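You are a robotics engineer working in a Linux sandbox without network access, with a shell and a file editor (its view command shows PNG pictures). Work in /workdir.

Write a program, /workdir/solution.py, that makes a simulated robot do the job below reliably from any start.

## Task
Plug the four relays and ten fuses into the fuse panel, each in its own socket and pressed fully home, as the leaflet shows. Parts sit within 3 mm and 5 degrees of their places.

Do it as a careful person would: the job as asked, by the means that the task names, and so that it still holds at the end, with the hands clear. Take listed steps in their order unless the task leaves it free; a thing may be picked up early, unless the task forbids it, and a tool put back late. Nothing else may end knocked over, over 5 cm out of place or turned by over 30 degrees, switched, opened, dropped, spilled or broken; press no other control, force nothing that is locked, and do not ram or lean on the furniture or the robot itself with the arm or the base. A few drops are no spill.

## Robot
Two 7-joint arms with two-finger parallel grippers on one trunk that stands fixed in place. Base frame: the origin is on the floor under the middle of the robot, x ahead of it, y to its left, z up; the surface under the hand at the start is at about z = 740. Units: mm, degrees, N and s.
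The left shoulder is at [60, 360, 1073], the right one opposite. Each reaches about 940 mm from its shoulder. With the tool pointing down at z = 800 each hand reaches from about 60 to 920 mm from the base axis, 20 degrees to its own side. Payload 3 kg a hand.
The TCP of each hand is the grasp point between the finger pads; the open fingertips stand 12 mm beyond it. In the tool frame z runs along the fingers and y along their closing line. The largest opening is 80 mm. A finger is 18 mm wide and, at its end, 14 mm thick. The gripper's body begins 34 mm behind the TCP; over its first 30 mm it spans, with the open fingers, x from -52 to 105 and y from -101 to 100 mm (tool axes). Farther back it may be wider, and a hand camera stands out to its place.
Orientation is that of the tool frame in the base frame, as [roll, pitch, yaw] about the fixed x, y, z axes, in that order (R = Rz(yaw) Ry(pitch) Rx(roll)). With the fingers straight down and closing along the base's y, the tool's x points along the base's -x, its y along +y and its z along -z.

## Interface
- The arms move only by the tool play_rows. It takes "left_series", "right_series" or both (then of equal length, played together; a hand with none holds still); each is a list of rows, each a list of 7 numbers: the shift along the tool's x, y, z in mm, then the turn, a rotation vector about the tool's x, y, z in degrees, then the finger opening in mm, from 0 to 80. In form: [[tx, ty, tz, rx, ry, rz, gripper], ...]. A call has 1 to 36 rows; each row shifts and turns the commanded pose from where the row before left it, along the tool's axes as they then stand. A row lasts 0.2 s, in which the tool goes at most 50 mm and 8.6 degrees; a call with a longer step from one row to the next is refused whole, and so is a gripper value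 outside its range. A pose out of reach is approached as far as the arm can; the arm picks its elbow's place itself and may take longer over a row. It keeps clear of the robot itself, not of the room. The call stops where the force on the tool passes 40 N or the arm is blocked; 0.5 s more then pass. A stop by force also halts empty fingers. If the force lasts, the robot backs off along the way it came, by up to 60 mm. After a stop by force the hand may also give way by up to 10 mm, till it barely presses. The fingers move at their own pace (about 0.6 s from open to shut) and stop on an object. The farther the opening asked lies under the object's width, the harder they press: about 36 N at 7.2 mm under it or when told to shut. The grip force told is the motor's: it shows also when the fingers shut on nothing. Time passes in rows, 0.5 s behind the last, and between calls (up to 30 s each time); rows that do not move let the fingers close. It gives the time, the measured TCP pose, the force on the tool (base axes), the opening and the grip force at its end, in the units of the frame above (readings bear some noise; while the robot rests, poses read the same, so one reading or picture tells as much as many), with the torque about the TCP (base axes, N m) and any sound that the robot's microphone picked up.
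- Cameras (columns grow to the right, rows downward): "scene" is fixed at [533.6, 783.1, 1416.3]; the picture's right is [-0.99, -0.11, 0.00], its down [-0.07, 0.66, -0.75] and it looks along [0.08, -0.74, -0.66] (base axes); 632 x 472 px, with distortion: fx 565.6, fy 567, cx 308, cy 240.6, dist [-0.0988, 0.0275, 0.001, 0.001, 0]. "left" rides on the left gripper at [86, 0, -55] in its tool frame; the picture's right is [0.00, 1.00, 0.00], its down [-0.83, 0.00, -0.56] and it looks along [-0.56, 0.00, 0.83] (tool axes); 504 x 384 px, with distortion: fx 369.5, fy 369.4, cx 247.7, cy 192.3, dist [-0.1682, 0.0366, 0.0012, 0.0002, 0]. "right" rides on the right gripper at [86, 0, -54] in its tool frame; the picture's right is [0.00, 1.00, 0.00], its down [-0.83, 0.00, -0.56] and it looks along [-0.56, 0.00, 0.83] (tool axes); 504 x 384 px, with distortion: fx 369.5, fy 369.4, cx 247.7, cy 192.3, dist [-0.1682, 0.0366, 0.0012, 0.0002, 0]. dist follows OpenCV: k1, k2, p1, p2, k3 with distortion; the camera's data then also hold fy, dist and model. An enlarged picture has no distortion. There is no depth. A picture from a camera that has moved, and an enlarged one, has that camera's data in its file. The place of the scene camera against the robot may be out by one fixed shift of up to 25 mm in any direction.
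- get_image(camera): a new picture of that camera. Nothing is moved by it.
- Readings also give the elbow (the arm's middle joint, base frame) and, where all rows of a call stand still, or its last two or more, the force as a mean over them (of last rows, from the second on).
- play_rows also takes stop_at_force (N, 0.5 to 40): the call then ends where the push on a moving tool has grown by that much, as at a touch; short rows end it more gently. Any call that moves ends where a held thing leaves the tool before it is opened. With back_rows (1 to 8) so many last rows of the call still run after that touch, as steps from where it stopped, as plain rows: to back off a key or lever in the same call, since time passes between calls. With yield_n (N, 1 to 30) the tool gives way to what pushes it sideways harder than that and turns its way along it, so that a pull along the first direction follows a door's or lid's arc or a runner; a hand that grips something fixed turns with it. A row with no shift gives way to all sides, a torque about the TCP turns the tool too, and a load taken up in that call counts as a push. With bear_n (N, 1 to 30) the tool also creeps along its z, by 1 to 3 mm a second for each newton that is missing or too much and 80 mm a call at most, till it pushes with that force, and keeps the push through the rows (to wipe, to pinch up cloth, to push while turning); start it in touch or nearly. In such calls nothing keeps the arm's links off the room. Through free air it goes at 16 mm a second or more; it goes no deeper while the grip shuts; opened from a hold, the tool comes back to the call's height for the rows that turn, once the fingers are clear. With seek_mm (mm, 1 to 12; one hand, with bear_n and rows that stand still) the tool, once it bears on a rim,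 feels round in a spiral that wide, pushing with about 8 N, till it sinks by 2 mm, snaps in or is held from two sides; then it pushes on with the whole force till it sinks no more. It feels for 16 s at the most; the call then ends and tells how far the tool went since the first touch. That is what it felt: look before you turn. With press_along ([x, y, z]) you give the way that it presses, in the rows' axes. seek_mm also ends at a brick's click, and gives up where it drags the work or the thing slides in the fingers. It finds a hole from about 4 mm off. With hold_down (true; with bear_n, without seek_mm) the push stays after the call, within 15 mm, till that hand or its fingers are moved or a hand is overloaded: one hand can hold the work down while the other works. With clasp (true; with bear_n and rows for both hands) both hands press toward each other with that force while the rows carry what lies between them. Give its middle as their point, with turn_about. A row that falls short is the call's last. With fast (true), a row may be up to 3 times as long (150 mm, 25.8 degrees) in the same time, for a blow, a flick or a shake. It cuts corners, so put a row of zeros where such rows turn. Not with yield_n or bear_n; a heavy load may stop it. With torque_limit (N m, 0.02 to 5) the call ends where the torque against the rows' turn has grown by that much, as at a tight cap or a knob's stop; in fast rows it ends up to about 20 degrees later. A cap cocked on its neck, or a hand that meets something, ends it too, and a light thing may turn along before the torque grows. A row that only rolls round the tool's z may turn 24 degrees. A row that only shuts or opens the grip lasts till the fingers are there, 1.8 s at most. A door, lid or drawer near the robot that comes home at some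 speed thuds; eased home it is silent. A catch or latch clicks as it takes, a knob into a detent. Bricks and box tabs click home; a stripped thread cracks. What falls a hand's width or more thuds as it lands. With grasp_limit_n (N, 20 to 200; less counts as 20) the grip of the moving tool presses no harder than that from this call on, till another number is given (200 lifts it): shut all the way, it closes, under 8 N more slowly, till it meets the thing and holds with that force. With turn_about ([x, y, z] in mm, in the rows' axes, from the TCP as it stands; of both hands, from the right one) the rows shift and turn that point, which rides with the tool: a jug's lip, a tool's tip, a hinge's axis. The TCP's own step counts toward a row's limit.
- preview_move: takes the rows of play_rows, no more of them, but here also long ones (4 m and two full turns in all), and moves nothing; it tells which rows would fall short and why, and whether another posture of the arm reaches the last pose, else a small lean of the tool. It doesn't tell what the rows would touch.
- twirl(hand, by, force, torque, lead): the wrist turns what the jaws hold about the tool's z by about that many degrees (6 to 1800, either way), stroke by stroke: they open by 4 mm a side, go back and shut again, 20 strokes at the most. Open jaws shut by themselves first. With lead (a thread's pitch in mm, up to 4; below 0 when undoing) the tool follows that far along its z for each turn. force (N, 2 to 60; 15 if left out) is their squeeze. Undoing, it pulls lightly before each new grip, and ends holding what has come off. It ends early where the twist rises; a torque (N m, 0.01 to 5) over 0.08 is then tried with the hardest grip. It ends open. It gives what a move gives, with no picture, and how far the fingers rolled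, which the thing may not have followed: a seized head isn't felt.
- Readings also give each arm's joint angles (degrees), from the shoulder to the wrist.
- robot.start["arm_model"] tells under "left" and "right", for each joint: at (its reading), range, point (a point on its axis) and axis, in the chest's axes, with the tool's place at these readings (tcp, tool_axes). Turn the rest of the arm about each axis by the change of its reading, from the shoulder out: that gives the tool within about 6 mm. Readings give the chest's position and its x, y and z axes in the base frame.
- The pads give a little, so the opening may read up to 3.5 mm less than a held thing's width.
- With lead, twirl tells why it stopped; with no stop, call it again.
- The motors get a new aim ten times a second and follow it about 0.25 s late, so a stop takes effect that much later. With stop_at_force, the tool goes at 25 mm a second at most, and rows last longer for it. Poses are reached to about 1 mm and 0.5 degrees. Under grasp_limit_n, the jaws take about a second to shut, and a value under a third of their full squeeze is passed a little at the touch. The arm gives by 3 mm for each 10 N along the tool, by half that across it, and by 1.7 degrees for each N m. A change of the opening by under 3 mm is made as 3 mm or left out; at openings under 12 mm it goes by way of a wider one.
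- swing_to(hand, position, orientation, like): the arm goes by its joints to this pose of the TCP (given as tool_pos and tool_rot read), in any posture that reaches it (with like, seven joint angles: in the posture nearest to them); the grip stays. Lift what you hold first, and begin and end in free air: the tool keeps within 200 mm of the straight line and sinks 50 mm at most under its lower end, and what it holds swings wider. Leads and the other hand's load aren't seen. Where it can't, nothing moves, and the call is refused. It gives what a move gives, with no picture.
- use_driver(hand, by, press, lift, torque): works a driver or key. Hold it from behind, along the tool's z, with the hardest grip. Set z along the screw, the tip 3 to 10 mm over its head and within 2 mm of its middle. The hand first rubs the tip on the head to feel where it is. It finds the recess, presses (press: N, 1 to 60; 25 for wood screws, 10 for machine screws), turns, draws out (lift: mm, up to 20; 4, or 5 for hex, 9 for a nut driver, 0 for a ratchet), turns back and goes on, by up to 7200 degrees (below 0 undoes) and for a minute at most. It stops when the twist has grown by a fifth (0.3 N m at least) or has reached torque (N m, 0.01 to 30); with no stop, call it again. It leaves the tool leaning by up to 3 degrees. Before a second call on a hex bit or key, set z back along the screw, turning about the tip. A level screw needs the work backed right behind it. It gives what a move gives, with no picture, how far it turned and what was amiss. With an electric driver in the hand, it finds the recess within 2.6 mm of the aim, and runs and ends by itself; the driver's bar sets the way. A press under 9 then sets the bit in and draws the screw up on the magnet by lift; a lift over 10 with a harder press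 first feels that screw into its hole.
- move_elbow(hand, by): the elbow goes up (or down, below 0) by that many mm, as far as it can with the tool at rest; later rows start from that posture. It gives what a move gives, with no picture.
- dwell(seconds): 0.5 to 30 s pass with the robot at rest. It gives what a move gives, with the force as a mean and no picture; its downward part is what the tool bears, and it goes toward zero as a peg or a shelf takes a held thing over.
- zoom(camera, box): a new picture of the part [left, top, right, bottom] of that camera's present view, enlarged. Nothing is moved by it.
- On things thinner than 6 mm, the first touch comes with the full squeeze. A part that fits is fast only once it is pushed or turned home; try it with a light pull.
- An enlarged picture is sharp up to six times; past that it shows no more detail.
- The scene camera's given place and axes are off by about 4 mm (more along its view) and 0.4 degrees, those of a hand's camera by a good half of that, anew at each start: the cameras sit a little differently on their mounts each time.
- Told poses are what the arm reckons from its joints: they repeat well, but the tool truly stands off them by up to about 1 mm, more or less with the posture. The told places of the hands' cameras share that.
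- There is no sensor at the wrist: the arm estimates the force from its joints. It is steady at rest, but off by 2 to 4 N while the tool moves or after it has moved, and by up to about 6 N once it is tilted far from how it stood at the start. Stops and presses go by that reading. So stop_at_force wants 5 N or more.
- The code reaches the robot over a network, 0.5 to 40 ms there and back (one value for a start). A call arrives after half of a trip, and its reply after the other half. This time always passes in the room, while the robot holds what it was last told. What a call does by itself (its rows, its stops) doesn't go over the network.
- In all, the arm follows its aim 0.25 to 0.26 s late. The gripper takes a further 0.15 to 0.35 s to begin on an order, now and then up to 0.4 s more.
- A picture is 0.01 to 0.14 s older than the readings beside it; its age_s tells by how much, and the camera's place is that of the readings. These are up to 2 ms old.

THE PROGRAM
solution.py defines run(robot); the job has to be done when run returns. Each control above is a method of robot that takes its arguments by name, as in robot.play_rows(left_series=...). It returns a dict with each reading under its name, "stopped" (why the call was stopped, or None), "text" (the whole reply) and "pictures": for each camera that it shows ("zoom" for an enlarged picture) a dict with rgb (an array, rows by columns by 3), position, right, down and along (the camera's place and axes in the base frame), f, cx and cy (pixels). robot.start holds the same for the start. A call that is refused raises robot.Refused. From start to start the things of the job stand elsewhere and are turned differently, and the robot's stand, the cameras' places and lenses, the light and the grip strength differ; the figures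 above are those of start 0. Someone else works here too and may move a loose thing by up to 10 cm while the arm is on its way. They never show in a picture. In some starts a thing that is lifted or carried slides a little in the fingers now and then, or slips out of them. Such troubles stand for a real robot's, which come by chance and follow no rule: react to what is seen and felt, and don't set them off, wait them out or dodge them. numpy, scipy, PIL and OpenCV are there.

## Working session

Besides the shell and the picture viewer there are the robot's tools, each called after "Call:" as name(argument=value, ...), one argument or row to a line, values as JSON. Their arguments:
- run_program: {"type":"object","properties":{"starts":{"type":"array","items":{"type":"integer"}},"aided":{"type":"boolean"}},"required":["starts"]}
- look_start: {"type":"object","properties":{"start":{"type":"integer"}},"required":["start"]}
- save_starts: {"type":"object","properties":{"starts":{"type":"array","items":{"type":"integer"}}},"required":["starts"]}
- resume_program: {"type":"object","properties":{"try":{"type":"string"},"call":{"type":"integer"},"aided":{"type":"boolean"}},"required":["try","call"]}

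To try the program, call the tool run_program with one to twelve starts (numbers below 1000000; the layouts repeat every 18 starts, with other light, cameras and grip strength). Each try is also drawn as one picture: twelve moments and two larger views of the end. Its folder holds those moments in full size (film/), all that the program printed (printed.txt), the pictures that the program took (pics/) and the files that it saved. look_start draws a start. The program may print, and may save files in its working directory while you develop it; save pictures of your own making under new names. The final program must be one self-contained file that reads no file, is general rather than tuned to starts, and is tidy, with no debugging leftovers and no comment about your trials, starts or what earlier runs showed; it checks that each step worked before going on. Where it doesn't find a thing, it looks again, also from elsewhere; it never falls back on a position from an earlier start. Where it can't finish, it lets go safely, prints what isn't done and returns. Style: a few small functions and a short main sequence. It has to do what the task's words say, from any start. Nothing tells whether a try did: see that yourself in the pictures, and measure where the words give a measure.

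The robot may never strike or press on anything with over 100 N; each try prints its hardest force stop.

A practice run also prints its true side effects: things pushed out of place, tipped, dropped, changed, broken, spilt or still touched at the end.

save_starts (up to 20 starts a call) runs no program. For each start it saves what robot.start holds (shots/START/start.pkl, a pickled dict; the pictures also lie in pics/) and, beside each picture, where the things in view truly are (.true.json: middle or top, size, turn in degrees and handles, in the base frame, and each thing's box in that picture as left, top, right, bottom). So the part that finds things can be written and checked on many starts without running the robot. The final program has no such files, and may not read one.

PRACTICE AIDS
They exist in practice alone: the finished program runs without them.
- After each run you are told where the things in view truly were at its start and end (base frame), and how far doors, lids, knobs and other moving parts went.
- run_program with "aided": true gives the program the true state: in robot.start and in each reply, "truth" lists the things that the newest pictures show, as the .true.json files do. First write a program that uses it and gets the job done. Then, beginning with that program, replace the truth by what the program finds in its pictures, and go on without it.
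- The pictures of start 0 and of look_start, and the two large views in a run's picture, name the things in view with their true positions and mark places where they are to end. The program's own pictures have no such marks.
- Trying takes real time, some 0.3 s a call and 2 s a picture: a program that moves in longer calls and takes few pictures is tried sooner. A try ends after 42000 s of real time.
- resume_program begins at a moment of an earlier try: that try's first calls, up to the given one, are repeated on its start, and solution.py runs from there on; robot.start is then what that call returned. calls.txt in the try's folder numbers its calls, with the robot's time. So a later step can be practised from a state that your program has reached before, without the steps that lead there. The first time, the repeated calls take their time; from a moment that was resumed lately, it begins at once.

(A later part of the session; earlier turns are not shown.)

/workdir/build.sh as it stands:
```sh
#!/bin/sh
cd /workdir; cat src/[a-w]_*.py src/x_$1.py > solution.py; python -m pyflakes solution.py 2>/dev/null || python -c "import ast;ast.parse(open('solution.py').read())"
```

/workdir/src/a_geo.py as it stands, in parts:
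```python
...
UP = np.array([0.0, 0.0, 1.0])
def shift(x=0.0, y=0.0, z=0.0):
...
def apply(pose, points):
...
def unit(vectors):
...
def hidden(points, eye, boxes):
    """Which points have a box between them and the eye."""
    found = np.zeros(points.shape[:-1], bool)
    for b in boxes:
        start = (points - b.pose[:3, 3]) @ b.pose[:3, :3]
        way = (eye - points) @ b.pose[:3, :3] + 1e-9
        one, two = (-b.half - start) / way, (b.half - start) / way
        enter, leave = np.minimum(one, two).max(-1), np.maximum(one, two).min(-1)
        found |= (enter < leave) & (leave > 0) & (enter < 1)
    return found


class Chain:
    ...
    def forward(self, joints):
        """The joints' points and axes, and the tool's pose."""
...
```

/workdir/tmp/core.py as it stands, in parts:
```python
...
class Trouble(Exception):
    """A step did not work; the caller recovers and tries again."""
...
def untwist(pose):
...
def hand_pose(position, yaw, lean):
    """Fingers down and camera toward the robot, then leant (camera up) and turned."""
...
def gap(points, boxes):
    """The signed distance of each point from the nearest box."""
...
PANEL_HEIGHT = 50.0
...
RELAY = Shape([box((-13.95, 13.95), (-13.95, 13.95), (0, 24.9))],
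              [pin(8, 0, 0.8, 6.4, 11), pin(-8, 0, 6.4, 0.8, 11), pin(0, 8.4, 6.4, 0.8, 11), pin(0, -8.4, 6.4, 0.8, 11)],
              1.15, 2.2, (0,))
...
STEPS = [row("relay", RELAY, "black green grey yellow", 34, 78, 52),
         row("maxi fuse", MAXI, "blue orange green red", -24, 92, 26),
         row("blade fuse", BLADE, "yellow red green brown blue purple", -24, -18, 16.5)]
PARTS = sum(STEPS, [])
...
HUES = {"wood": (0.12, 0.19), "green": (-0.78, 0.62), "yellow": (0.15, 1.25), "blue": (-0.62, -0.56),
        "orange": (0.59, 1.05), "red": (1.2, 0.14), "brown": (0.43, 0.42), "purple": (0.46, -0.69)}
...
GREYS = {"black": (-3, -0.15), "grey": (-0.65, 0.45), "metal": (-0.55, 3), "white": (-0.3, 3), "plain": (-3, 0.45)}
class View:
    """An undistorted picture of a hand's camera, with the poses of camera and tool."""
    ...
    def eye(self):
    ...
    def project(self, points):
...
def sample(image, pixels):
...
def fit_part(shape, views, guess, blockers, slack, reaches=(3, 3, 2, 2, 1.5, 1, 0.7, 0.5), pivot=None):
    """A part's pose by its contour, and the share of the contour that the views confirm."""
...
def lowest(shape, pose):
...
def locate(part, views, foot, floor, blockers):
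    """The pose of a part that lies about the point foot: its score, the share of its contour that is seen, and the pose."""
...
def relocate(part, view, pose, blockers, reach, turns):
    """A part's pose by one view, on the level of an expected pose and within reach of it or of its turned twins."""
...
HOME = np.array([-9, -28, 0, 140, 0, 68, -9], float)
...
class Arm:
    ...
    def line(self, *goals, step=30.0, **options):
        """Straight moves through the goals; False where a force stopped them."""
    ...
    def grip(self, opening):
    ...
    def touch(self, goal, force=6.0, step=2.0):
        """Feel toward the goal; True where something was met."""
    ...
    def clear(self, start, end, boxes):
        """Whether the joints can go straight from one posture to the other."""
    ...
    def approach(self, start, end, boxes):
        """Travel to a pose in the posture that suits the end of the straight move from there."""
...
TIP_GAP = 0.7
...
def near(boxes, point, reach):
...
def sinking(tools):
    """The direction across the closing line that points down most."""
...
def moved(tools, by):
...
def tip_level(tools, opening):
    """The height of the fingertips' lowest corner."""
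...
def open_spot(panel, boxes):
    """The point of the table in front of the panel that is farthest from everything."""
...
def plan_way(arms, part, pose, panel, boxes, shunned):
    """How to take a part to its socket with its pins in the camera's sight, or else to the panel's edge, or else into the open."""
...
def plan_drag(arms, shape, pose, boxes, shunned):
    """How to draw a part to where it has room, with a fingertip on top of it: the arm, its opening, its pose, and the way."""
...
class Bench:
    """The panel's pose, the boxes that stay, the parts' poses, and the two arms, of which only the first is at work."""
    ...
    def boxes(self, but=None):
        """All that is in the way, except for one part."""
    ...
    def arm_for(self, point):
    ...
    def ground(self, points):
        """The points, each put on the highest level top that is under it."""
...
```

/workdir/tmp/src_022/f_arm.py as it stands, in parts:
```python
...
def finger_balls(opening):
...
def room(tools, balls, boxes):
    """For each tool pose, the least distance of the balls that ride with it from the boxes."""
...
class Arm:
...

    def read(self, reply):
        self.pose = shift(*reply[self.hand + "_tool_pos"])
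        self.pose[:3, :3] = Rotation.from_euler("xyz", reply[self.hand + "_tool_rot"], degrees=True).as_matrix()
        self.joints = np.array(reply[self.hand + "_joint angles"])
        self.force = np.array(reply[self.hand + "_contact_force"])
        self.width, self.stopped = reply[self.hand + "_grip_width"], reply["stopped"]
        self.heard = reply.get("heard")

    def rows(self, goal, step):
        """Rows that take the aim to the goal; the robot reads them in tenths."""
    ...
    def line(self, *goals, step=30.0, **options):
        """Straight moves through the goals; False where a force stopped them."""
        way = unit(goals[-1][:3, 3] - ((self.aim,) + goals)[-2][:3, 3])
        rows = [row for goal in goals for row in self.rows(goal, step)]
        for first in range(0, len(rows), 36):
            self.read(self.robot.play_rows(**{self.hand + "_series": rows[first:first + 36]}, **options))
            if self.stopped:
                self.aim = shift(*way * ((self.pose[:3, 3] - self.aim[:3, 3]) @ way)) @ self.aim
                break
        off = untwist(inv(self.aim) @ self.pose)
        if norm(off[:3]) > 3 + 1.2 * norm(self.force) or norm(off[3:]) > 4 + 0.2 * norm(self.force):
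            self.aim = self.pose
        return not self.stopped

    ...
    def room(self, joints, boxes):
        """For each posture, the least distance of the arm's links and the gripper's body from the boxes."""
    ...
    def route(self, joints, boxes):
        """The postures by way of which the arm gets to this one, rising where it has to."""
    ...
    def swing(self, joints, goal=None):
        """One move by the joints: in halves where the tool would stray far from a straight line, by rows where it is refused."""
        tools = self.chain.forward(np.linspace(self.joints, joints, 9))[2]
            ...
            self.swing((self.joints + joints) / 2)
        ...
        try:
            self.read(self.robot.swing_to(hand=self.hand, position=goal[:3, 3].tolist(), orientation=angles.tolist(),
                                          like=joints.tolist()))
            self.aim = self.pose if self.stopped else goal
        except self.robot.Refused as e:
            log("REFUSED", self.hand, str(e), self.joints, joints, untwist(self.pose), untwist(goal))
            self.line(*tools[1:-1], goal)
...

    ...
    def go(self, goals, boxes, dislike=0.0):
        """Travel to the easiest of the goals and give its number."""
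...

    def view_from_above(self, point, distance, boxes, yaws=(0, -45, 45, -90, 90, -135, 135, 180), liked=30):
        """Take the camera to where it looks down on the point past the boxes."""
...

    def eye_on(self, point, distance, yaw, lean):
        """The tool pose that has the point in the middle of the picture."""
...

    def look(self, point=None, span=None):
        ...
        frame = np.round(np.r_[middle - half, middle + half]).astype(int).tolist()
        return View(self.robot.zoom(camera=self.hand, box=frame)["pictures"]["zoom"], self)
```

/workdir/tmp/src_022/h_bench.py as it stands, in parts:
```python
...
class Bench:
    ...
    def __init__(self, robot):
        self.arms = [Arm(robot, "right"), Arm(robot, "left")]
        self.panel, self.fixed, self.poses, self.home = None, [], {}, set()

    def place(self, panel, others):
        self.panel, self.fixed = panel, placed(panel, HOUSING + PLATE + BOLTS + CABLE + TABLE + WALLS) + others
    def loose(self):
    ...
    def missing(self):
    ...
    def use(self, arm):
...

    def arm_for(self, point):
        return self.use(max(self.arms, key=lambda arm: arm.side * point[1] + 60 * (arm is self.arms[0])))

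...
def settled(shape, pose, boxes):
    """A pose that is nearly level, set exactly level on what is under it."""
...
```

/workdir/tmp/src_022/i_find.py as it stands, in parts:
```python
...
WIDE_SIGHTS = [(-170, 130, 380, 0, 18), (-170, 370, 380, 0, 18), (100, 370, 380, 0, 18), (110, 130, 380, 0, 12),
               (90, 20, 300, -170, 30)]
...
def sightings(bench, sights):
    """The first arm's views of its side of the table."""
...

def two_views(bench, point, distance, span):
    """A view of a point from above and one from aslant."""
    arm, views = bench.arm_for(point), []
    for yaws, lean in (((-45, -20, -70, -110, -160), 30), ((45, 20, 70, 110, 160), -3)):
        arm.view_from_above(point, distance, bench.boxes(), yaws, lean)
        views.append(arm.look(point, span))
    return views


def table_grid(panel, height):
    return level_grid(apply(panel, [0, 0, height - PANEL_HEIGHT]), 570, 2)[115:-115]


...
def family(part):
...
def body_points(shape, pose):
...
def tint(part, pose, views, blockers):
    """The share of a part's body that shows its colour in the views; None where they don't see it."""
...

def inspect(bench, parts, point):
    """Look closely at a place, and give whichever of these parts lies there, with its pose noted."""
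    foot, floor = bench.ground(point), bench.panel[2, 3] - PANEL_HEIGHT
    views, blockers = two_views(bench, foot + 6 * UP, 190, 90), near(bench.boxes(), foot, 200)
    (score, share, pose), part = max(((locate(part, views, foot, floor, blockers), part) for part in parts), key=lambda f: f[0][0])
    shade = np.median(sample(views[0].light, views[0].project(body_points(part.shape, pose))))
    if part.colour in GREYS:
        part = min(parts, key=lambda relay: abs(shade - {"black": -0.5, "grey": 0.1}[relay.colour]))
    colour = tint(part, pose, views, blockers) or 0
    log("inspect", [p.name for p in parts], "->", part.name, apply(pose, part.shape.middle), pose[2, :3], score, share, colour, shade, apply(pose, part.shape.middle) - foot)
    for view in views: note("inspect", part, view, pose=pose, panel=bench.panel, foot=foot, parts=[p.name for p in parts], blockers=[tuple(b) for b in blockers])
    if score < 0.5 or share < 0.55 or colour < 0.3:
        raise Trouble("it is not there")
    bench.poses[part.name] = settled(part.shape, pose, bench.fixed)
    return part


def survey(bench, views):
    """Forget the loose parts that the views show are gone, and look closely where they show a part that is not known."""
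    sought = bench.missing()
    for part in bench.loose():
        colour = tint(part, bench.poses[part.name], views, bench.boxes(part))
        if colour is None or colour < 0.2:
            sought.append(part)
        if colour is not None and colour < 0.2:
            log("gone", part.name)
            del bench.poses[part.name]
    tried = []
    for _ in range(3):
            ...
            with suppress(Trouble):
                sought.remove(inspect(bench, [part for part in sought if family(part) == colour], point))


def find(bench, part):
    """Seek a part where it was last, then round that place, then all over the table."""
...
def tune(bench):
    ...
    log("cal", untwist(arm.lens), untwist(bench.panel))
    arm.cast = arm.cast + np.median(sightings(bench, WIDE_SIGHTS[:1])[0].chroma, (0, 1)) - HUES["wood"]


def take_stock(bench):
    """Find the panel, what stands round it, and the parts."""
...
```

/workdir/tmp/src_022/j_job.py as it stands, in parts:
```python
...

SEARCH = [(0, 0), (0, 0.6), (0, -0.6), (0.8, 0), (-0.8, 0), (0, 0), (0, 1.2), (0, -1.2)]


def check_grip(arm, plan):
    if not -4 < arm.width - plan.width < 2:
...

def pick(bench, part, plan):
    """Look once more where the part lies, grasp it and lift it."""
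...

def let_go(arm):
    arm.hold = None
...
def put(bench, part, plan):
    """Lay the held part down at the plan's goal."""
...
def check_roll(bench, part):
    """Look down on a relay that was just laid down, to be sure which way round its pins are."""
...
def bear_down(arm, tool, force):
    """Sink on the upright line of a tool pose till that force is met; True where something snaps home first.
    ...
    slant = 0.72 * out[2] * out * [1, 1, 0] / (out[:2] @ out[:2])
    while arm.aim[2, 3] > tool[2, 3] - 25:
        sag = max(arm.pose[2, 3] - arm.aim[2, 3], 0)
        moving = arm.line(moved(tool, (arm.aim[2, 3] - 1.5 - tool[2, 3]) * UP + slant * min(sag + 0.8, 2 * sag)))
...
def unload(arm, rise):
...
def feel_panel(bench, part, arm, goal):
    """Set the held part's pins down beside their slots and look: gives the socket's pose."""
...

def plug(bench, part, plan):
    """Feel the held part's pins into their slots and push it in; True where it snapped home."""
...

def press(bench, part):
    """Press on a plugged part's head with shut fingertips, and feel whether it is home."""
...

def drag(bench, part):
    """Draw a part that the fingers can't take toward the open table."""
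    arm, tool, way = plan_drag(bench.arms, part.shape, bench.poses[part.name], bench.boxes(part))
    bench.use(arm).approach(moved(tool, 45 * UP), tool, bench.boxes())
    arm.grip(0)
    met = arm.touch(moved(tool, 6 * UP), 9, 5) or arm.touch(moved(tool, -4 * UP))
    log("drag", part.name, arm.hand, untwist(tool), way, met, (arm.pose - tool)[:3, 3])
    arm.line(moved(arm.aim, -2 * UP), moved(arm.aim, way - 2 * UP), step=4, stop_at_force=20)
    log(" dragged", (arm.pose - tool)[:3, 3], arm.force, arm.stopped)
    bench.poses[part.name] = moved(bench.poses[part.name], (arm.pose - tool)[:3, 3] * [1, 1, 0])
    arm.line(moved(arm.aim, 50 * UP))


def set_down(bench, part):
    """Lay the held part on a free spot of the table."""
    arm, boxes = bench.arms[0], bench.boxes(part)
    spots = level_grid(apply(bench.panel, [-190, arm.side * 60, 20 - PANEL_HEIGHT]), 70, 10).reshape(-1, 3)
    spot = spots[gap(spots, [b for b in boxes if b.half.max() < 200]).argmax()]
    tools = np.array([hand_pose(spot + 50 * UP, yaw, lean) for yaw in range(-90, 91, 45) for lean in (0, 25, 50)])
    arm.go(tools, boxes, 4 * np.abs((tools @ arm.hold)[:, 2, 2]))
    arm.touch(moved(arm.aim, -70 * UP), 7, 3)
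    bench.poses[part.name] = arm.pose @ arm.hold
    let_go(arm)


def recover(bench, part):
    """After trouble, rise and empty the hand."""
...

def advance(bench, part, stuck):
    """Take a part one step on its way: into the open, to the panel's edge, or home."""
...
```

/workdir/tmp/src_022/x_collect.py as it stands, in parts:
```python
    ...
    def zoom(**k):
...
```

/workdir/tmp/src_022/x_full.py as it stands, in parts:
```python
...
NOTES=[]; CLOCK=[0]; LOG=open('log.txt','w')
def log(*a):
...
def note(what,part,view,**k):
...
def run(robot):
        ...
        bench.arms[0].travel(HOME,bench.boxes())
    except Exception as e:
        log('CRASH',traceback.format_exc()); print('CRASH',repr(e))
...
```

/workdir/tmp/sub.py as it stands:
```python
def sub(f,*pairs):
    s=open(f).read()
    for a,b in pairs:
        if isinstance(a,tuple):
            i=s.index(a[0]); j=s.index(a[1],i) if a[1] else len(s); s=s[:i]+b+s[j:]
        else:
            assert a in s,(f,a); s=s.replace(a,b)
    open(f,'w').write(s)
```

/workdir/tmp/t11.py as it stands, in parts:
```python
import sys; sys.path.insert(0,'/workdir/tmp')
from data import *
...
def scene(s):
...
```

```bash
cd /workdir; for s in runs/022*; do grep -E "inspect.*-> (black|grey) relay" $s/log.txt | sed -E 's/.*-> ([a-z]+) relay \[[^]]*\] \[[^]]*\] ([^[]*) \[.*/\1 \2/' | tr '\n' '|'; echo; done; grep -v note runs/022_start116/log.txt | awk '$1>=900 && $1<=1000' | cut -c1-170 | tail -70
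```

```text
grey 2.01 0.85 1.0 0.18|black 1.67 0.94 0.89 -0.89|
grey 1.88 0.92 0.97 0.11|
black 1.86 0.95 0.95 -0.58|grey 1.84 0.81 0.99 0.14|
grey 1.5 0.92 1.0 0.08|black 1.45 0.9 0.99 -0.59|black 1.99 0.92 1.0 -0.37|
grey 1.54 0.92 0.99 0.15|black 1.37 0.85 1.0 -0.37|
grey 1.87 0.94 1.0 0.08|black 1.53 0.9 0.94 -0.54|black 1.69 0.87 1.0 -0.53|grey 0.72 0.75 0 -0.29|
grey 1.8 0.85 1.0 0.14|black 1.75 0.89 0.92 -0.53|
grey 1.99 0.91 1.0 0.1|black 1.28 0.95 0.95 -0.46|
black 1.93 0.95 0.87 -0.58|grey 1.84 0.92 0.98 0.11|
black 1.65 0.89 0.88 -0.56|grey 1.62 0.92 1.0 0.11|
grey 1.84 0.95 1.0 0.03|black 1.37 0.85 1.0 -0.79|
grey 1.72 0.95 1.0 -0.19|black 1.54 0.93 0.87 -0.54|
904     stop: stopped in row 9 (right hand): the force on the tool changed by as much as was asked; the  [ 0.9 -1.1 -1.6]
905    bear [-0.19  0.31  2.21] 1.5 [-0.7 -0.9  2.8] None
906    bear [0.01 0.01 1.81] 2.6 [-0.4 -0.1  4. ] None
907    bear [ 0.11 -0.09  1.71] 4.0 [-0.8 -0.4  5.8] None
907    bear [0.01 0.11 1.71] 5.5 [ 0.3 -1.1  8.8] None
908    bear [0.01 0.01 1.71] 7.0 [ 0.3 -0.2 10.8] None
909    bear [0.01 0.11 1.61] 8.4 [-1.  -1.  14.1] None
909    bear [-0.29  0.21  1.21] 9.5 [ 0.8 -1.2 15.2] snap
909  press 1.21 [ 0.8 -1.2 15.2] snap
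912 RESULT yellow blade fuse True
918 pick red blade fuse right lean 0.0 w 18.9 moved [ 0.27 -0.23 -0.01] 0.07 1.75 0.99
923     stop: stopped in row 4 (right hand): the force on the tool changed by as much as was asked; the  [ 0.8 -0.3 -0.4]
923  touch True True [ 0.07 -0.97 -0.39]
924  shut 17.8 [6.78 0.   9.67]
933     stop: stopped in row 5 (right hand): the force on the tool changed by as much as was asked; the  [ 1.4 -0.7  0.4]
933  put True [ 0.55  0.21 -0.08] 17.8
943 pick red blade fuse right lean 80.0 w 18.9 moved [-1.04 -0.11  0.02] -0.2 1.55 0.99
948     stop: stopped in row 4 (right hand): the force on the tool changed by as much as was asked; the  [ 2.7  1.8 -1.7]
948  touch True True [-0.1  -0.01 -1.35]
949  shut 18.2 [-4.61 -0.   17.93]
961     stop: stopped in row 6 (right hand): the force on the tool changed by as much as was asked; the  [ 1.4 -0.5 -0.5]
961  ref [ 0.28  0.11 -0.34] [ 1.4 -0.5 -0.5]
961  sight [-0.33  0.34  0.13] 1.0 64 part [-0.15  0.96  0.47  0.45 -0.01  0.05] 0.48 0.91
963    bear [0.35 0.1  7.35] 1.03 [ 1.2 -0.3 -0.2] None
963    bear [ 0.05 -0.1   6.55] 1.72 [2.7 2.1 0.1] None
964    bear [-0.25 -0.1   6.05] 2.67 [2.5 1.4 2.7] None
965    bear [-0.05  0.    5.75] 3.83 [2.2 0.8 5. ] None
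966    bear [-0.05  0.    5.55] 5.08 [1.5 0.5 7.2] None
966  probe (0, 0) [-0.04  0.01] depth 1.25 [1.5 0.5 7.2]
966    bear [ 0.05 -0.3   5.25] 6.25 [3.2 0.8 9.1] None
967    bear [-0.25 -0.3   4.45] 6.92 [ 1.9  0.6 12.1] None
968    bear [-0.25 -0.3   4.15] 8.17 [ 1.2 -0.2 13.9] None
968    bear [-0.45 -0.3   3.85] 9.33 [ 2.  -0.8 16.3] None
969    bear [-0.25 -0.1   3.25] 10.2 [ 1.1 -1.2 18.5] None
970    bear [-0.35 -0.3   3.05] 11.45 [ 2.   1.1 18.6] None
970    bear [-0.45 -0.2   1.35] 11.22 [ 1.9 -0.1 18.7] None
971    bear [-0.15 -0.8  -0.55] 10.83 [ 1.5 -0.8 19.7] None
972    bear [-0.25 -0.5  -2.75] 10.14 [ 1.1 -2.  18.3] snap
972  push [ 0.19  0.37 -2.69 -0.45  0.18 -0.09] [ 1.1 -2.  18.3] True 18.2
975 RESULT red blade fuse True
981 pick green blade fuse right lean 0.0 w 18.9 moved [ 0.39  0.04 -0.01] 0.07 1.62 0.99
986     stop: stopped in row 4 (right hand): the force on the tool changed by as much as was asked; the  [ 0.1 -1.4 -0.7]
986  touch True True [-0.18 -0.27 -0.49]
987  shut 17.8 [7.36 0.   9.74]
995  put False [-0.01  0.31 -0.08] 17.8
```

```bash
cd /workdir; cat > tmp/s20.py <<'EOF'
import sys; sys.path.insert(0,'/workdir/tmp')
from sub import sub
sub('src/f_arm.py',
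("""                self.aim = shift(*way * ((self.pose[:3, 3] - self.aim[:3, 3]) @ way)) @ self.aim
                break
""","""                touched = shift(*way * ((self.pose[:3, 3] - self.aim[:3, 3]) @ way)) @ self.aim
                self.aim = touched if options else self.pose
                break
"""),
(("    def view_from_above(","    def eye_on("),'''    def view_from_above(self, point, distance, boxes, yaws=range(-180, 180, 30), liked=30, unlike=None):
        """Take the camera to where it looks down on the point past the boxes, if need be far from another view's eye."""
        choices = np.array(list(itertools.product(yaws, (42, 30, 18, 6, -6))))
        goals = np.array([self.eye_on(point, distance, yaw, lean) for yaw, lean in choices])
        eyes, around = (goals @ self.lens)[:, :3, 3], point + [(x, y, 0) for x in (-14, 0, 14) for y in (-14, 0, 14)]
        dislike = 6 * hidden(around, eyes[:, None], boxes).mean(1) + np.abs(liked - choices[:, 1]) / 20
        if unlike is not None:
            dislike += 5 * np.exp(-(2.5 * norm(eyes - unlike.eye, axis=1) / distance) ** 2)
        dislike[room(goals, finger_balls(self.opening), boxes) < 15] = np.inf
        self.go(goals, boxes, dislike)

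'''))
sub('src/a_geo.py',
("    found = np.zeros(points.shape[:-1], bool)\n","    found = np.zeros((points - eye).shape[:-1], bool)\n"))
sub('src/i_find.py',
(("def two_views(","def table_grid("),'''def two_views(bench, point, distance, span):
    """A view of a point from above and one from aslant."""
    arm = bench.arm_for(point)
    arm.view_from_above(point, distance, bench.boxes())
    first = arm.look(point, span)
    arm.view_from_above(point, distance, bench.boxes(), liked=-3, unlike=first)
    return [first, arm.look(point, span)]


'''))
EOF
python tmp/s20.py; cat > tmp/t35.py <<'EOF'
from t11 import *
def job(s):
    arms,panel,fx,P=scene(s); out=[]
    bench=Bench.__new__(Bench); bench.panel,bench.fixed,bench.arms,bench.poses,bench.home=panel,fx,arms,{},set()
    for a in arms:
        def travel(joints,boxes,goal=None,a=a):
            a.route(joints,boxes); a.joints=joints; a.pose=a.aim=a.chain.forward(joints[None])[2][0]
        a.travel=travel
        def look(p,span,a=a):
            class V: eye=(a.pose@a.lens)[:3,3]; tool=a.pose
            return V
        a.look=look
    angs=[]
    for part in PARTS:
        pt=bench.ground(apply(P[part.name],part.shape.middle))+6*UP; t0=time.time()
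        try:
            v=two_views(bench,pt,190,90); d=[unit(x.eye-pt) for x in v]
            ang=np.degrees(np.arccos(d[0]@d[1])); cov=[hidden(apply(P[part.name],part.shape.edges[:,:3]),x.eye,fx).mean() for x in v]
            angs.append(ang)
            if ang<28 or max(cov)>0.15 or d[0][2]<0.95: out.append(f'{s} {part.name} {pt.round()} ang {ang:.0f} slant {np.degrees(np.arccos([d[0][2],d[1][2]])).round()} cov {np.round(cov,2)} t {time.time()-t0:.1f}')
        except Trouble as e: out.append(f'{s} FAIL {part.name} {pt.round()} {e}')
    return out+[f'{s} angles {np.round(np.percentile(angs,[0,50,100]))}']
if __name__=='__main__':
    for o in Pool(2).imap(job,[int(a) for a in sys.argv[1:]] or range(18)): print('\n'.join(o),flush=True)
EOF
head -20 tmp/data.py; export OMP_NUM_THREADS=1 OPENBLAS_NUM_THREADS=1; cd tmp; time python t35.py
```

```text
import sys; sys.path.insert(0,'/workdir')
from dev import *
import os,re
def datasets():
    out={}
    for f in sorted(glob.glob('/workdir/runs/0*/data.pkl')):
        n,s=re.findall(r'(\d+)_start(\d+)',f)[0]
        if int(n)>=9: out[int(s)]=f
    return dict(sorted(out.items()))
def load(s): return pickle.load(open(datasets()[s],'rb'))
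def full(s):
    d=load(s); casts=[np.median(toview(d['survey'][k]).chroma.reshape(-1,2),0)-HUES['wood'] for k in (0,5)]
    d['sv']=[toview(v,casts[k//5]) for k,v in enumerate(d['survey'])]
    d['cl']=[(n,t,[toview(v,casts[0 if apply(inv(d['panel']),t['centre'])[1]>-.01 else 1]) for v in vs]) for n,t,vs in d['close']]
    return d
BYNAME={p.name:p for p in PARTS}
0 angles [37. 40. 44.]
1 blue maxi fuse [ 788. -277.  746.] ang 40 slant [ 4. 40.] cov [0.27 0.27] t 1.3
1 green maxi fuse [ 828. -407.  746.] ang 40 slant [ 4. 40.] cov [0.27 0.27] t 1.1
1 yellow blade fuse [ 668. -401.  746.] ang 38 slant [ 4. 40.] cov [0.3 0.3] t 1.3
1 green blade fuse [ 769. -166.  746.] ang 40 slant [ 4. 40.] cov [0.36 0.36] t 1.0
1 angles [38. 40. 45.]
2 angles [38. 42. 44.]
3 black relay [776. -85. 746.] ang 40 slant [ 4. 40.] cov [0.   0.15] t 1.2
3 brown blade fuse [ 494. -178.  746.] ang 40 slant [ 4. 40.] cov [0.27 0.27] t 1.3
3 angles [38. 40. 44.]
4 green relay [774. 101. 747.] ang 44 slant [ 4. 40.] cov [0.11 0.41] t 1.2
4 angles [38. 40. 44.]
5 angles [38. 43. 44.]multiprocessing.pool.RemoteTraceback: 
"""
Traceback (most recent call last):
  File "/workdir/tmp/t35.py", line 15, in job
    pt=bench.ground(apply(P[part.name],part.shape.middle))+6*UP; t0=time.time()
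                          ~^^^^^^^^^^^
KeyError: 'yellow relay'
"""

The above exception was the direct cause of the following exception:

Traceback (most recent call last):
  File "/workdir/tmp/t35.py", line 24, in <module>
    for o in Pool(2).imap(job,[int(a) for a in sys.argv[1:]] or range(18)): print('\n'.join(o),flush=True)
             ~~~~~~~~~~~~^^^^^^^^^^^^^^^^^^^^^^^^^^^^^^^^^^^^^^^^^^^^^^^^^
KeyError: 'yellow relay'

real	0m56.904s
user	1m44.896s
sys	0m1.562s
```

```bash
cd /workdir; sed -i 's/    for part in PARTS:\n        pt/XX/; s/^    for part in PARTS:$/    for part in [p for p in PARTS if p.name in P]:/; s/max(cov)>0.15/max(cov)>0.45/' tmp/t35.py; export OMP_NUM_THREADS=1 OPENBLAS_NUM_THREADS=1; cd tmp; time python t35.py 1 6 7 8 9 10 11 12 13 14 15 16 17; cd ..; grep -v -E "bear|note" runs/022_start109/log.txt | head -40 | cut -c1-200; sed -n 1,60p runs/022_start109/printed.txt | cut -c1-200
```

```text
1 angles [38. 40. 45.]
6 angles [37. 40. 44.]
7 angles [38. 41. 44.]
8 angles [38. 40. 44.]
9 angles [38. 41. 44.]
10 angles [38. 40. 43.]
11 angles [38. 40. 43.]
12 angles [37. 40. 44.]
13 green relay [921. 207. 747.] ang 12 slant [4. 8.] cov [0. 0.] t 1.0
13 angles [12. 40. 43.]
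14 angles [38. 40. 44.]
15 angles [36. 40. 44.]
16 angles [40. 40. 44.]
17 angles [38. 40. 42.]
5 first [682.57   3.13 789.52   0.32   0.1    0.36] 0.87
13     stop: stopped in row 13 (right hand): the force on the tool changed by as much as was asked; the [ 1.4 -1.5 -1.7]
22 cal [ 82.8   -1.85 -54.95 -26.6  -26.7   87.13] [683.99   0.22 790.35  -0.    -0.     0.26]
52     stop: stopped in row 13 (left hand): the force on the tool changed by as much as was asked; the  [1.1 2.1 0. ]
61 cal [ 86.52   0.32 -54.35 -26.8  -26.8   87.09] [684.82  -0.21 790.26  -0.     0.     0.06]
79 furniture [944.4   -7.36  -8.  ] [ 682.82 -274.21    0.  ] [684.82 255.79   0.  ]
99 inspect ['green relay', 'green maxi fuse', 'green blade fuse'] -> green relay [518.   334.4  754.02] [ 0. -1.  0.] 1.82 0.93 0.96 -0.32 [-5.55 -7.25 13.76]
115 inspect ['yellow relay', 'yellow blade fuse'] -> yellow relay [524.35 229.78 754.36] [-0.03 -1.   -0.  ] 2.14 0.94 1.0 0.03 [-3.08 -1.32 14.1 ]
127 inspect ['black relay', 'grey relay'] -> grey relay [523.44 165.41 754.08] [ 0.01 -1.   -0.  ] 1.88 0.92 0.97 0.11 [-1.84 -1.84 13.82]
143 inspect ['orange maxi fuse'] -> orange maxi fuse [503.7   21.36 744.46] [ 0.    1.   -0.01] 1.73 1.0 0.92 -0.21 [ 0.22 -1.22  4.2 ]
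154 inspect ['purple blade fuse'] -> purple blade fuse [ 531.57 -132.3   743.48] [ 0.  1. -0.] 1.59 0.97 1.0 -0.16 [ 0.28 -1.61  3.22]
164 inspect ['green maxi fuse', 'green blade fuse'] -> green blade fuse [ 766.87 -164.42  742.87] [-0.03  1.   -0.02] 1.62 0.98 1.0 -0.45 [ 0.8  -1.38  2.61]
177 inspect ['red maxi fuse', 'red blade fuse'] -> red maxi fuse [ 627.81 -165.22  744.74] [ 0.02  1.   -0.01] 1.86 1.0 1.0 -0.43 [-0.53 -1.48  4.48]
191 inspect ['red blade fuse'] -> red blade fuse [ 788.17 -221.4   742.16] [ 0.    1.   -0.01] 1.3 0.91 1.0 -0.55 [ 0.23 -1.89  1.9 ]
199 inspect ['blue maxi fuse', 'blue blade fuse'] -> blue blade fuse [ 592.82 -223.33  742.48] [ 0.01  1.   -0.02] 1.28 0.86 0.99 -0.28 [ 1.35 -1.6   2.22]
213 inspect ['brown blade fuse'] -> brown blade fuse [ 539.61 -227.24  743.23] [ 0.02  1.   -0.03] 1.46 0.95 1.0 -0.45 [-0.13 -1.88  2.97]
223 inspect ['blue maxi fuse'] -> blue maxi fuse [ 786.66 -274.6   744.28] [ 0.  1. -0.] 1.65 0.94 0.99 -0.3 [ 0.19 -0.67  4.02]
233 inspect ['yellow blade fuse'] -> yellow blade fuse [ 666.53 -399.29  742.97] [-0.  1. -0.] 1.54 0.84 1.0 -0.09 [ 0.81 -1.5   2.71]
244 inspect ['green maxi fuse'] -> green maxi fuse [ 826.73 -404.42  744.16] [ 0.  1. -0.] 1.52 0.83 0.99 -0.55 [-0.3  -1.86  3.89]
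244 STOCK ['black relay']
404 RESULT black relay False
438 pick green relay left lean 0.0 w 27.9 moved [ 0.27 -0.03 -0.07] -0.11 1.53 0.98
442  touch False False [ 0.18 -0.41  0.36]
443  shut 28.0 [-15.85  -0.     4.7 ]
452     stop: stopped in row 5 (left hand): the force on the tool changed by as much as was asked; the c [-1.3  0.9  1.2]
452  put True [ 0.46 -0.59 -0.07] 28.0
457  roll [1.75 1.09 1.26 1.38]
469 pick green relay right lean 80.0 w 27.9 moved [-0.88  0.24  0.02] 0.44 1.89 1.0
473  touch False False [ 0.12 -0.27  0.25]
474  shut 28.0 [ 0.89  0.   18.31]
486     stop: stopped in row 6 (right hand): the force on the tool changed by as much as was asked; the  [ 0.2 -3.7 -0.9]
486  ref [0.14 0.24 0.36] [ 0.2 -3.7 -0.9]
486  sight [-0.16  0.14  0.14] 1.0 23 part [ 0.42 -0.87 -0.2  -1.27 -0.4   0.2 ] 0.91 0.95
494  probe (0, 0) [ 0.03 -0.96] depth 5.15 [-0.1 -4.2  8. ]
499  push [ 0.16 -0.87  0.97  0.33 -0.79  0.16] [ 0.  -3.  16.9] True 28.0
503 RESULT green relay True
511 pick grey relay right lean 0.0 w 27.9 moved [-0.18  0.27 -0.01] 0.0 1.51 0.86
515  touch False False [ 0.36  0.07 -0.1 ]
517  shut 28.0 [-15.76   0.     4.47]
527     stop: stopped in row 6 (right hand): the force on the tool changed by as much as was asked; the  [ 1.  -2.5 -0.3]
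undone ['black relay']
real	2m2.762s
user	3m39.288s
sys	0m2.012s
```

```bash
cd /workdir; cat > tmp/s21.py <<'EOF'
import sys; sys.path.insert(0,'/workdir/tmp')
from sub import sub
sub('src/h_bench.py',
('''        self.panel, self.fixed, self.poses, self.home = None, [], {}, set()
''','''        self.panel, self.fixed, self.poses, self.home = None, [], {}, set()
        self.shades, self.shunned = {}, []
'''),
('''    def arm_for(''','''    def park(self):
        for arm in self.arms:
            with suppress(Trouble):
                arm.travel(HOME, self.boxes())

    def arm_for('''))
sub('src/i_find.py',
(("def inspect(","def survey("),'''def inspect(bench, parts, point):
    """Look closely at a place, and give whichever of these parts lies there, with its pose noted."""
    foot, floor = bench.ground(point), bench.panel[2, 3] - PANEL_HEIGHT
    views, blockers = two_views(bench, foot + 6 * UP, 190, 90), near(bench.boxes(), foot, 200)
    (score, share, pose), part = max(((locate(part, views, foot, floor, blockers), part) for part in parts), key=lambda f: f[0][0])
    body, colour = body_points(part.shape, pose), tint(part, pose, views, blockers) or 0
    shade = np.median(sample(views[0].light, views[0].project(body)))
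    if part.colour in GREYS:
        part = min(parts, key=lambda relay: abs(shade - {"black": -0.6, "grey": 0.05}[relay.colour]))
    log("inspect", [p.name for p in parts], "->", part.name, apply(pose, part.shape.middle), pose[2, :3], score, share, colour, shade, apply(pose, part.shape.middle) - foot, (gap(body, blockers) < -1).mean())
    for view in views: note("inspect", part, view, pose=pose, panel=bench.panel, foot=foot, parts=[p.name for p in parts], blockers=[tuple(b) for b in blockers])
    if score < 0.6 or share < 0.55 or colour < 0.3 or (gap(body, blockers) < -1).mean() > 0.15:
        raise Trouble("it is not there")
    bench.poses[part.name], bench.shades[part.name] = settled(part.shape, pose, bench.fixed), shade
    return part


def sort_greys(bench):
    """Of the two colourless relays, the darker is the black one."""
    names = [part.name for part in bench.loose() if part.colour in GREYS]
    if len(names) == 2 and bench.shades["black relay"] > bench.shades["grey relay"]:
        log("swap greys")
        for known in (bench.poses, bench.shades):
            known.update(zip(names, [known[name] for name in names[::-1]]))


'''),
('''                sought.remove(inspect(bench, [part for part in sought if family(part) == colour], point))
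''','''                sought.remove(inspect(bench, [part for part in sought if family(part) == colour], point))
    sort_greys(bench)
'''),
('''    arm.cast = arm.cast + np.median(sightings(bench, WIDE_SIGHTS[:1])[0].chroma, (0, 1)) - HUES["wood"]
''','''    for view in sightings(bench, WIDE_SIGHTS[:1]):
        arm.cast = arm.cast + np.median(view.chroma, (0, 1)) - HUES["wood"]
'''))
sub('src/j_job.py',
(("SEARCH =","def check_grip"),'''# Where the pins are tried in turn, along the tool's x and y.
SEARCH = [[(0.4, 0), (1.3, 0), (-0.5, 0)], [(0.4, 0), (0.4, 0.8), (0.4, -0.8)], [(0.9, 0), (2.1, 0), (-1.3, 0)]]


'''),
(("def pick(","def let_go("),'''def second_look(bench, part, arm):
    """The pose of a part that is about to be grasped; where it is hidden from here, the known one."""
    pose = bench.poses[part.name]
    middle = apply(pose, part.shape.middle)
    view, boxes = arm.look(middle, 60), near(bench.boxes(part), middle, 150)
    if tint(part, pose, [view], boxes) is None:
        log("  blind")
        return pose
    seen, score = relocate(part, view, pose, boxes, 8, np.arange(-12, 13, 4)[:, None] * UP)
    seen, share = fit_part(part.shape, [view], seen, boxes, (1, 1, 0.05, 0.01, 0.01, 2), (1, 0.7, 0.5))
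    log("  moved", apply(seen, part.shape.middle) - middle, untwist(seen @ inv(pose))[5], score, share)
    note("pick", part, view, pose=seen, panel=bench.panel)
    if share < 0.55:
        raise Trouble("it is not where it was")
    return seen


def pick(bench, part, plan):
    """Grasp a part and lift it. A grasp that fails is shunned till the part has been lifted."""
    bench.shunned.append(plan.tool)
    arm, down = bench.use(plan.arm), sinking(plan.tool)
    log("pick", part.name, arm.hand, "lean", np.degrees(np.arccos(-plan.tool[2, 2])), "w", plan.width, plan.play, untwist(plan.tool)[:3])
    arm.approach(moved(plan.tool, -12 * down) @ shift(z=-45), plan.tool, bench.boxes())
    arm.grip(plan.width + 2 * plan.play)
    seen = second_look(bench, part, arm)
    tool, bench.poses[part.name] = seen @ inv(bench.poses[part.name]) @ plan.tool, seen
    low = tip_level(tool, plan.width) < lowest(part.shape, seen) + TIP_GAP + 0.6
    if not arm.line(moved(tool, -12 * down), moved(tool, -4 * down), step=5, stop_at_force=9):
        raise Trouble("the fingers met something")
    met = arm.touch(moved(tool, 3 * low * down))
    log(" touch", low, met, arm.pose[:3, 3] - tool[:3, 3], arm.pose[2, 3] - arm.aim[2, 3])
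    if arm.pose[2, 3] > arm.aim[2, 3] + 0.8:
        arm.line(moved(arm.aim, (arm.pose - arm.aim)[2, 3] * UP))
    arm.grip(0)
    arm.hold = inv(arm.pose) @ tool @ plan.hold
    arm.hold[1, 3] = plan.hold[1, 3]
    log(" shut", arm.width, untwist(arm.hold)[:3])
    check_grip(arm, plan)
    bench.shunned.clear()
    arm.line(moved(arm.aim, -8 * down), moved(arm.aim, -45 * down), step=15)
    check_grip(arm, plan)


'''),
('''    while arm.aim[2, 3] > tool[2, 3] - 25:
''','''    while arm.aim[2, 3] > tool[2, 3] - 25 and arm.pose[2, 3] > tool[2, 3] - 1.5:
'''),
(("def plug(","def press("),'''def probe(arm, part, socket, offset):
    """Try the held part's pins at one place and, if they enter, push on: whether it snapped home, and how far it stands proud."""
    pin, tool = part.shape.pin, socket @ inv(arm.hold)
    tool = moved(tool, unit(tool[:3, :2].T * [1, 1, 0]).T @ offset)
    arm.line(moved(arm.aim, 2 * UP), moved(tool, (pin + 2) * UP), moved(tool, (pin + 1) * UP), step=3)
    home = bear_down(arm, tool, 12)
    log(" probe", offset, untwist(inv(socket) @ arm.pose @ arm.hold)[:2], "depth", tool[2, 3] + pin - arm.pose[2, 3], arm.force)
    home = home or arm.pose[2, 3] < tool[2, 3] + pin - 0.9 and bear_down(arm, tool, 32)
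    log(" push", untwist(inv(socket) @ arm.pose @ arm.hold), arm.force, home, arm.width)
    return home, arm.pose[2, 3] - tool[2, 3] if norm((arm.pose - tool)[:2, 3]) < 2 else pin - 1


def plug(bench, part, plan):
    """Feel the held part's pins into their slots and push it in; True where it snapped home."""
    arm, pin, tool = plan.arm, part.shape.pin, plan.goal @ inv(plan.arm.hold)
    arm.approach(moved(tool, (pin + 30) * UP), tool, bench.boxes(part))
    for offsets in SEARCH:
        check_grip(arm, plan)
        socket = feel_panel(bench, part, arm, plan.goal)
        for offset in offsets:
            home, proud = probe(arm, part, socket, offset)
            if home or proud < 3:
                bench.poses[part.name] = socket
                unload(arm, 0)
                let_go(arm)
                return home
            unload(arm, 3 if proud > pin - 0.9 else pin + 6)
            if proud < pin - 0.9:
                break
    raise Trouble("its pins do not find their slots")


'''),
(("def drag(","def recover("),'''def drag(bench, part):
    """Draw a part that the fingers can't take toward the open table."""
    arm, opening, tool, way = plan_drag(bench.arms, part.shape, bench.poses[part.name], bench.boxes(part), bench.shunned)
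    bench.shunned.append(tool)
    bench.use(arm).grip(opening)
    arm.approach(moved(tool, 45 * UP), tool, bench.boxes())
    met = arm.touch(moved(tool, 6 * UP), 9, 5) or arm.touch(moved(tool, -4 * UP))
    log("drag", part.name, arm.hand, opening, untwist(tool), way, met, (arm.pose - tool)[:3, 3])
    arm.line(moved(arm.aim, -2 * UP), moved(arm.aim, way - 2 * UP), step=4, stop_at_force=20)
    log(" dragged", (arm.pose - tool)[:3, 3], arm.force, arm.stopped)
    bench.poses[part.name] = moved(bench.poses[part.name], (arm.pose - tool)[:3, 3] * [1, 1, 0])
    arm.line(moved(arm.aim, 50 * UP))


def set_down(bench, part):
    """Lay the held part on a free spot of the table."""
    arm, boxes = bench.arms[0], bench.boxes(part)
    above = open_spot(bench.panel, boxes) + 70 * UP
    tools = np.array([hand_pose(above, yaw, lean) for yaw in range(-90, 91, 45) for lean in (0, 25, 50)])
    arm.go(tools, boxes, 4 * np.abs((tools @ arm.hold)[:, 2, 2]))
    arm.touch(moved(arm.aim, -70 * UP), 7, 3)
    bench.poses[part.name] = arm.pose @ arm.hold
    let_go(arm)


'''),
(("def advance(",None),'''def advance(bench, part):
    """Take a part one step on its way: into the open, to the panel's edge, or home."""
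    plan = plan_way(bench.arms, part, bench.poses[part.name], bench.panel, bench.boxes(part), bench.shunned)
    if plan is None or len(bench.shunned) % 4 == 3:
        drag(bench, part)
        return find(bench, part)
    pick(bench, part, plan)
    if plan.goal[2, 2] > 0.9:
        if not plug(bench, part, plan):
            press(bench, part)
        bench.home.add(part.name)
        note("done", part, plan.arm.look(plan.goal[:3, 3], 60), pose=plan.goal, panel=bench.panel)
        return
    put(bench, part, plan)
    if plan.goal[2, 3] < bench.panel[2, 3]:
        find(bench, part)
    elif part.shape is RELAY:
        check_roll(bench, part)


def fit_in(bench, part):
    """Get one part home. After each trouble it is sought afresh, and if trouble lasts, its surroundings too."""
    troubles, lost = 0, part.name not in bench.poses
    bench.shunned.clear()
    for _ in range(14):
        if part.name in bench.home:
            return
        try:
            if lost:
                find(bench, part)
            if lost and troubles % 3 == 2:
                survey(bench, two_views(bench, bench.poses[part.name][:3, 3], 340, 400))
            lost = part.name not in bench.poses
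            if not lost:
                advance(bench, part)
        except Lost as trouble:
            log("LOST", part.name, trouble)
            return
        except Trouble as trouble:
            log("TROUBLE", part.name, trouble)
            troubles, lost = troubles + 1, True
            attempt(recover, bench, part)


def attempt(action, *arguments):
    """Try an action up to three times; True where it worked."""
    for _ in range(3):
        with suppress(Trouble):
            action(*arguments)
            return True
    return False
'''))
sub('src/x_full.py',
(("        take_stock(bench)","    except Exception"),'''        if attempt(take_stock,bench):
          log('STOCK',[p.name for p in bench.missing()])
          for step in STEPS:
            for part in 2*step:
                if part.name in bench.home: continue
                fit_in(bench,part)
                log('RESULT',part.name,part.name in bench.home)
                pickle.dump(NOTES,open('notes.pkl','wb'))
        bench.park()
'''))
EOF
python tmp/s21.py; ./build.sh full; grep -h REFUSED runs/022*/log.txt | cut -c1-330 | head; grep -h "Refused\|refused" runs/022*/calls.txt | cut -c1-200 | head -3;  grep -v -E "bear|note" runs/022_start112/log.txt | grep -n -B4 -A3 "STOPPED" | cut -c1-330
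```

```text
796 REFUSED right it found no way there; nothing moved [  -2.4   48.4    1.2   89.5  -23.7   13.4 -149.4] [ 18.89  25.34   5.19 115.19  46.25  35.75  76.59] [ 843.8  -362.8   849.7   170.5   -15.97   45.69] [ 620.96  -68.21  890.5  -111.06 -109.86  -29.77]
333 REFUSED left it found no way there; nothing moved [  50.9   37.   -11.3  107.6 -124.9   51.1  -24.6] [ 35.53  55.78 -23.13  69.11  11.14  61.33 105.68] [ 662.3   -34.    901.8  -137.49   -0.48 -115.78] [ 769.24  125.16  850.01 -121.97  122.14   10.25]
65-539 pick yellow relay left lean 20.0 w 27.9 moved [-0.35 -0.99 -0.06] -0.12 2.1 0.96
66-543  touch False False [-0.14 -0.32  0.54]
67-544  shut 27.9 [14.5  0.   1.7]
68-550     stop: stopped (left hand): the held thing left the tool; the commanded pose is now the measured  [ 0.3 -2.2  0.9]
69:550 STOPPED left stopped (left hand): the held thing left the tool; the commanded pose is now the measured one [  6.   38.9  11.4  85.9  15.8  50.2 -81.2] [  23.67   31.98   10.43   87.26    5.55   78.   -148.54] [757.5  125.7  933.   111.94 119.7  -19.84] [581.54  -6.45 965.76 177.16   0.11 -31.23] [ 0.3 -2.2  0.9]
70-550 TROUBLE yellow relay the arm was stopped on its way
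71-550  recover 0.0 [758.7  143.29 925.3 ]
72-560 inspect ['yellow relay'] -> yellow relay [735.89 149.48 760.65] [ 0.02  1.   -0.03] 0.06 0.77 0 -0.53 [-23.77  18.6   14.4 ]
--
80-645 pick yellow relay left lean 80.0 w 27.9 moved [-0.26  0.18  0.01] -0.22 1.82 1.0
81-649  touch False False [-0.01  0.09 -0.03]
82-650  shut 27.9 [ 1.27  0.   18.46]
83-657     stop: stopped (left hand): the held thing left the tool; the commanded pose is now the measured  [0.6 0.1 0.3]
84:657 STOPPED left stopped (left hand): the held thing left the tool; the commanded pose is now the measured one [30.7 40.8  2.2 86.4 -9.6 44.7 38.4] [30.6  40.88  2.22 86.33 -9.29 44.76 38.34] [691.3  -28.6  900.2    0.3  170.    -0.03] [691.81 -28.33 899.67  -0.05 170.18  -0.24] [0.6 0.1 0.3]
85-657 TROUBLE yellow relay the arm was stopped on its way
86-658  recover 0.0 [693.36 -28.61 881.7 ]
87-668 inspect ['yellow relay'] -> yellow relay [712.1  -29.   804.78] [-0.25 -0.01  0.97] -0.18 0.38 0.0 -0.17 [18.78 -0.36 14.52]
```

```bash
cd /workdir; cat > tmp/s22.py <<'EOF'
import sys; sys.path.insert(0,'/workdir/tmp')
from sub import sub
sub('src/f_arm.py',
('''    def read(self, reply):''','''    def ask(self, control, **arguments):
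        try:
            return getattr(self.robot, control)(**arguments)
        except self.robot.Refused as refusal:
            raise Trouble(str(refusal)) from refusal

    def read(self, reply):'''),
('self.read(self.robot.play_rows(**{self.hand + "_series": rows[first:first + 36]}, **options))','self.read(self.ask("play_rows", **{self.hand + "_series": rows[first:first + 36]}, **options))'),
('''            self.read(self.robot.swing_to(hand=self.hand, position=goal[:3, 3].tolist(), orientation=angles.tolist(),
                                          like=joints.tolist()))
''','''            self.read(self.ask("swing_to", hand=self.hand, position=goal[:3, 3].tolist(), orientation=angles.tolist(),
                               like=joints.tolist()))
'''),
('except self.robot.Refused as e:\n            log','except Trouble as e:\n            log'),
('View(self.robot.zoom(camera=self.hand, box=frame)','View(self.ask("zoom", camera=self.hand, box=frame)'))
EOF
python tmp/s22.py; ./build.sh full; rm -rf tmp/src_023; cp -r src tmp/src_023
```

```text
(no output)
```

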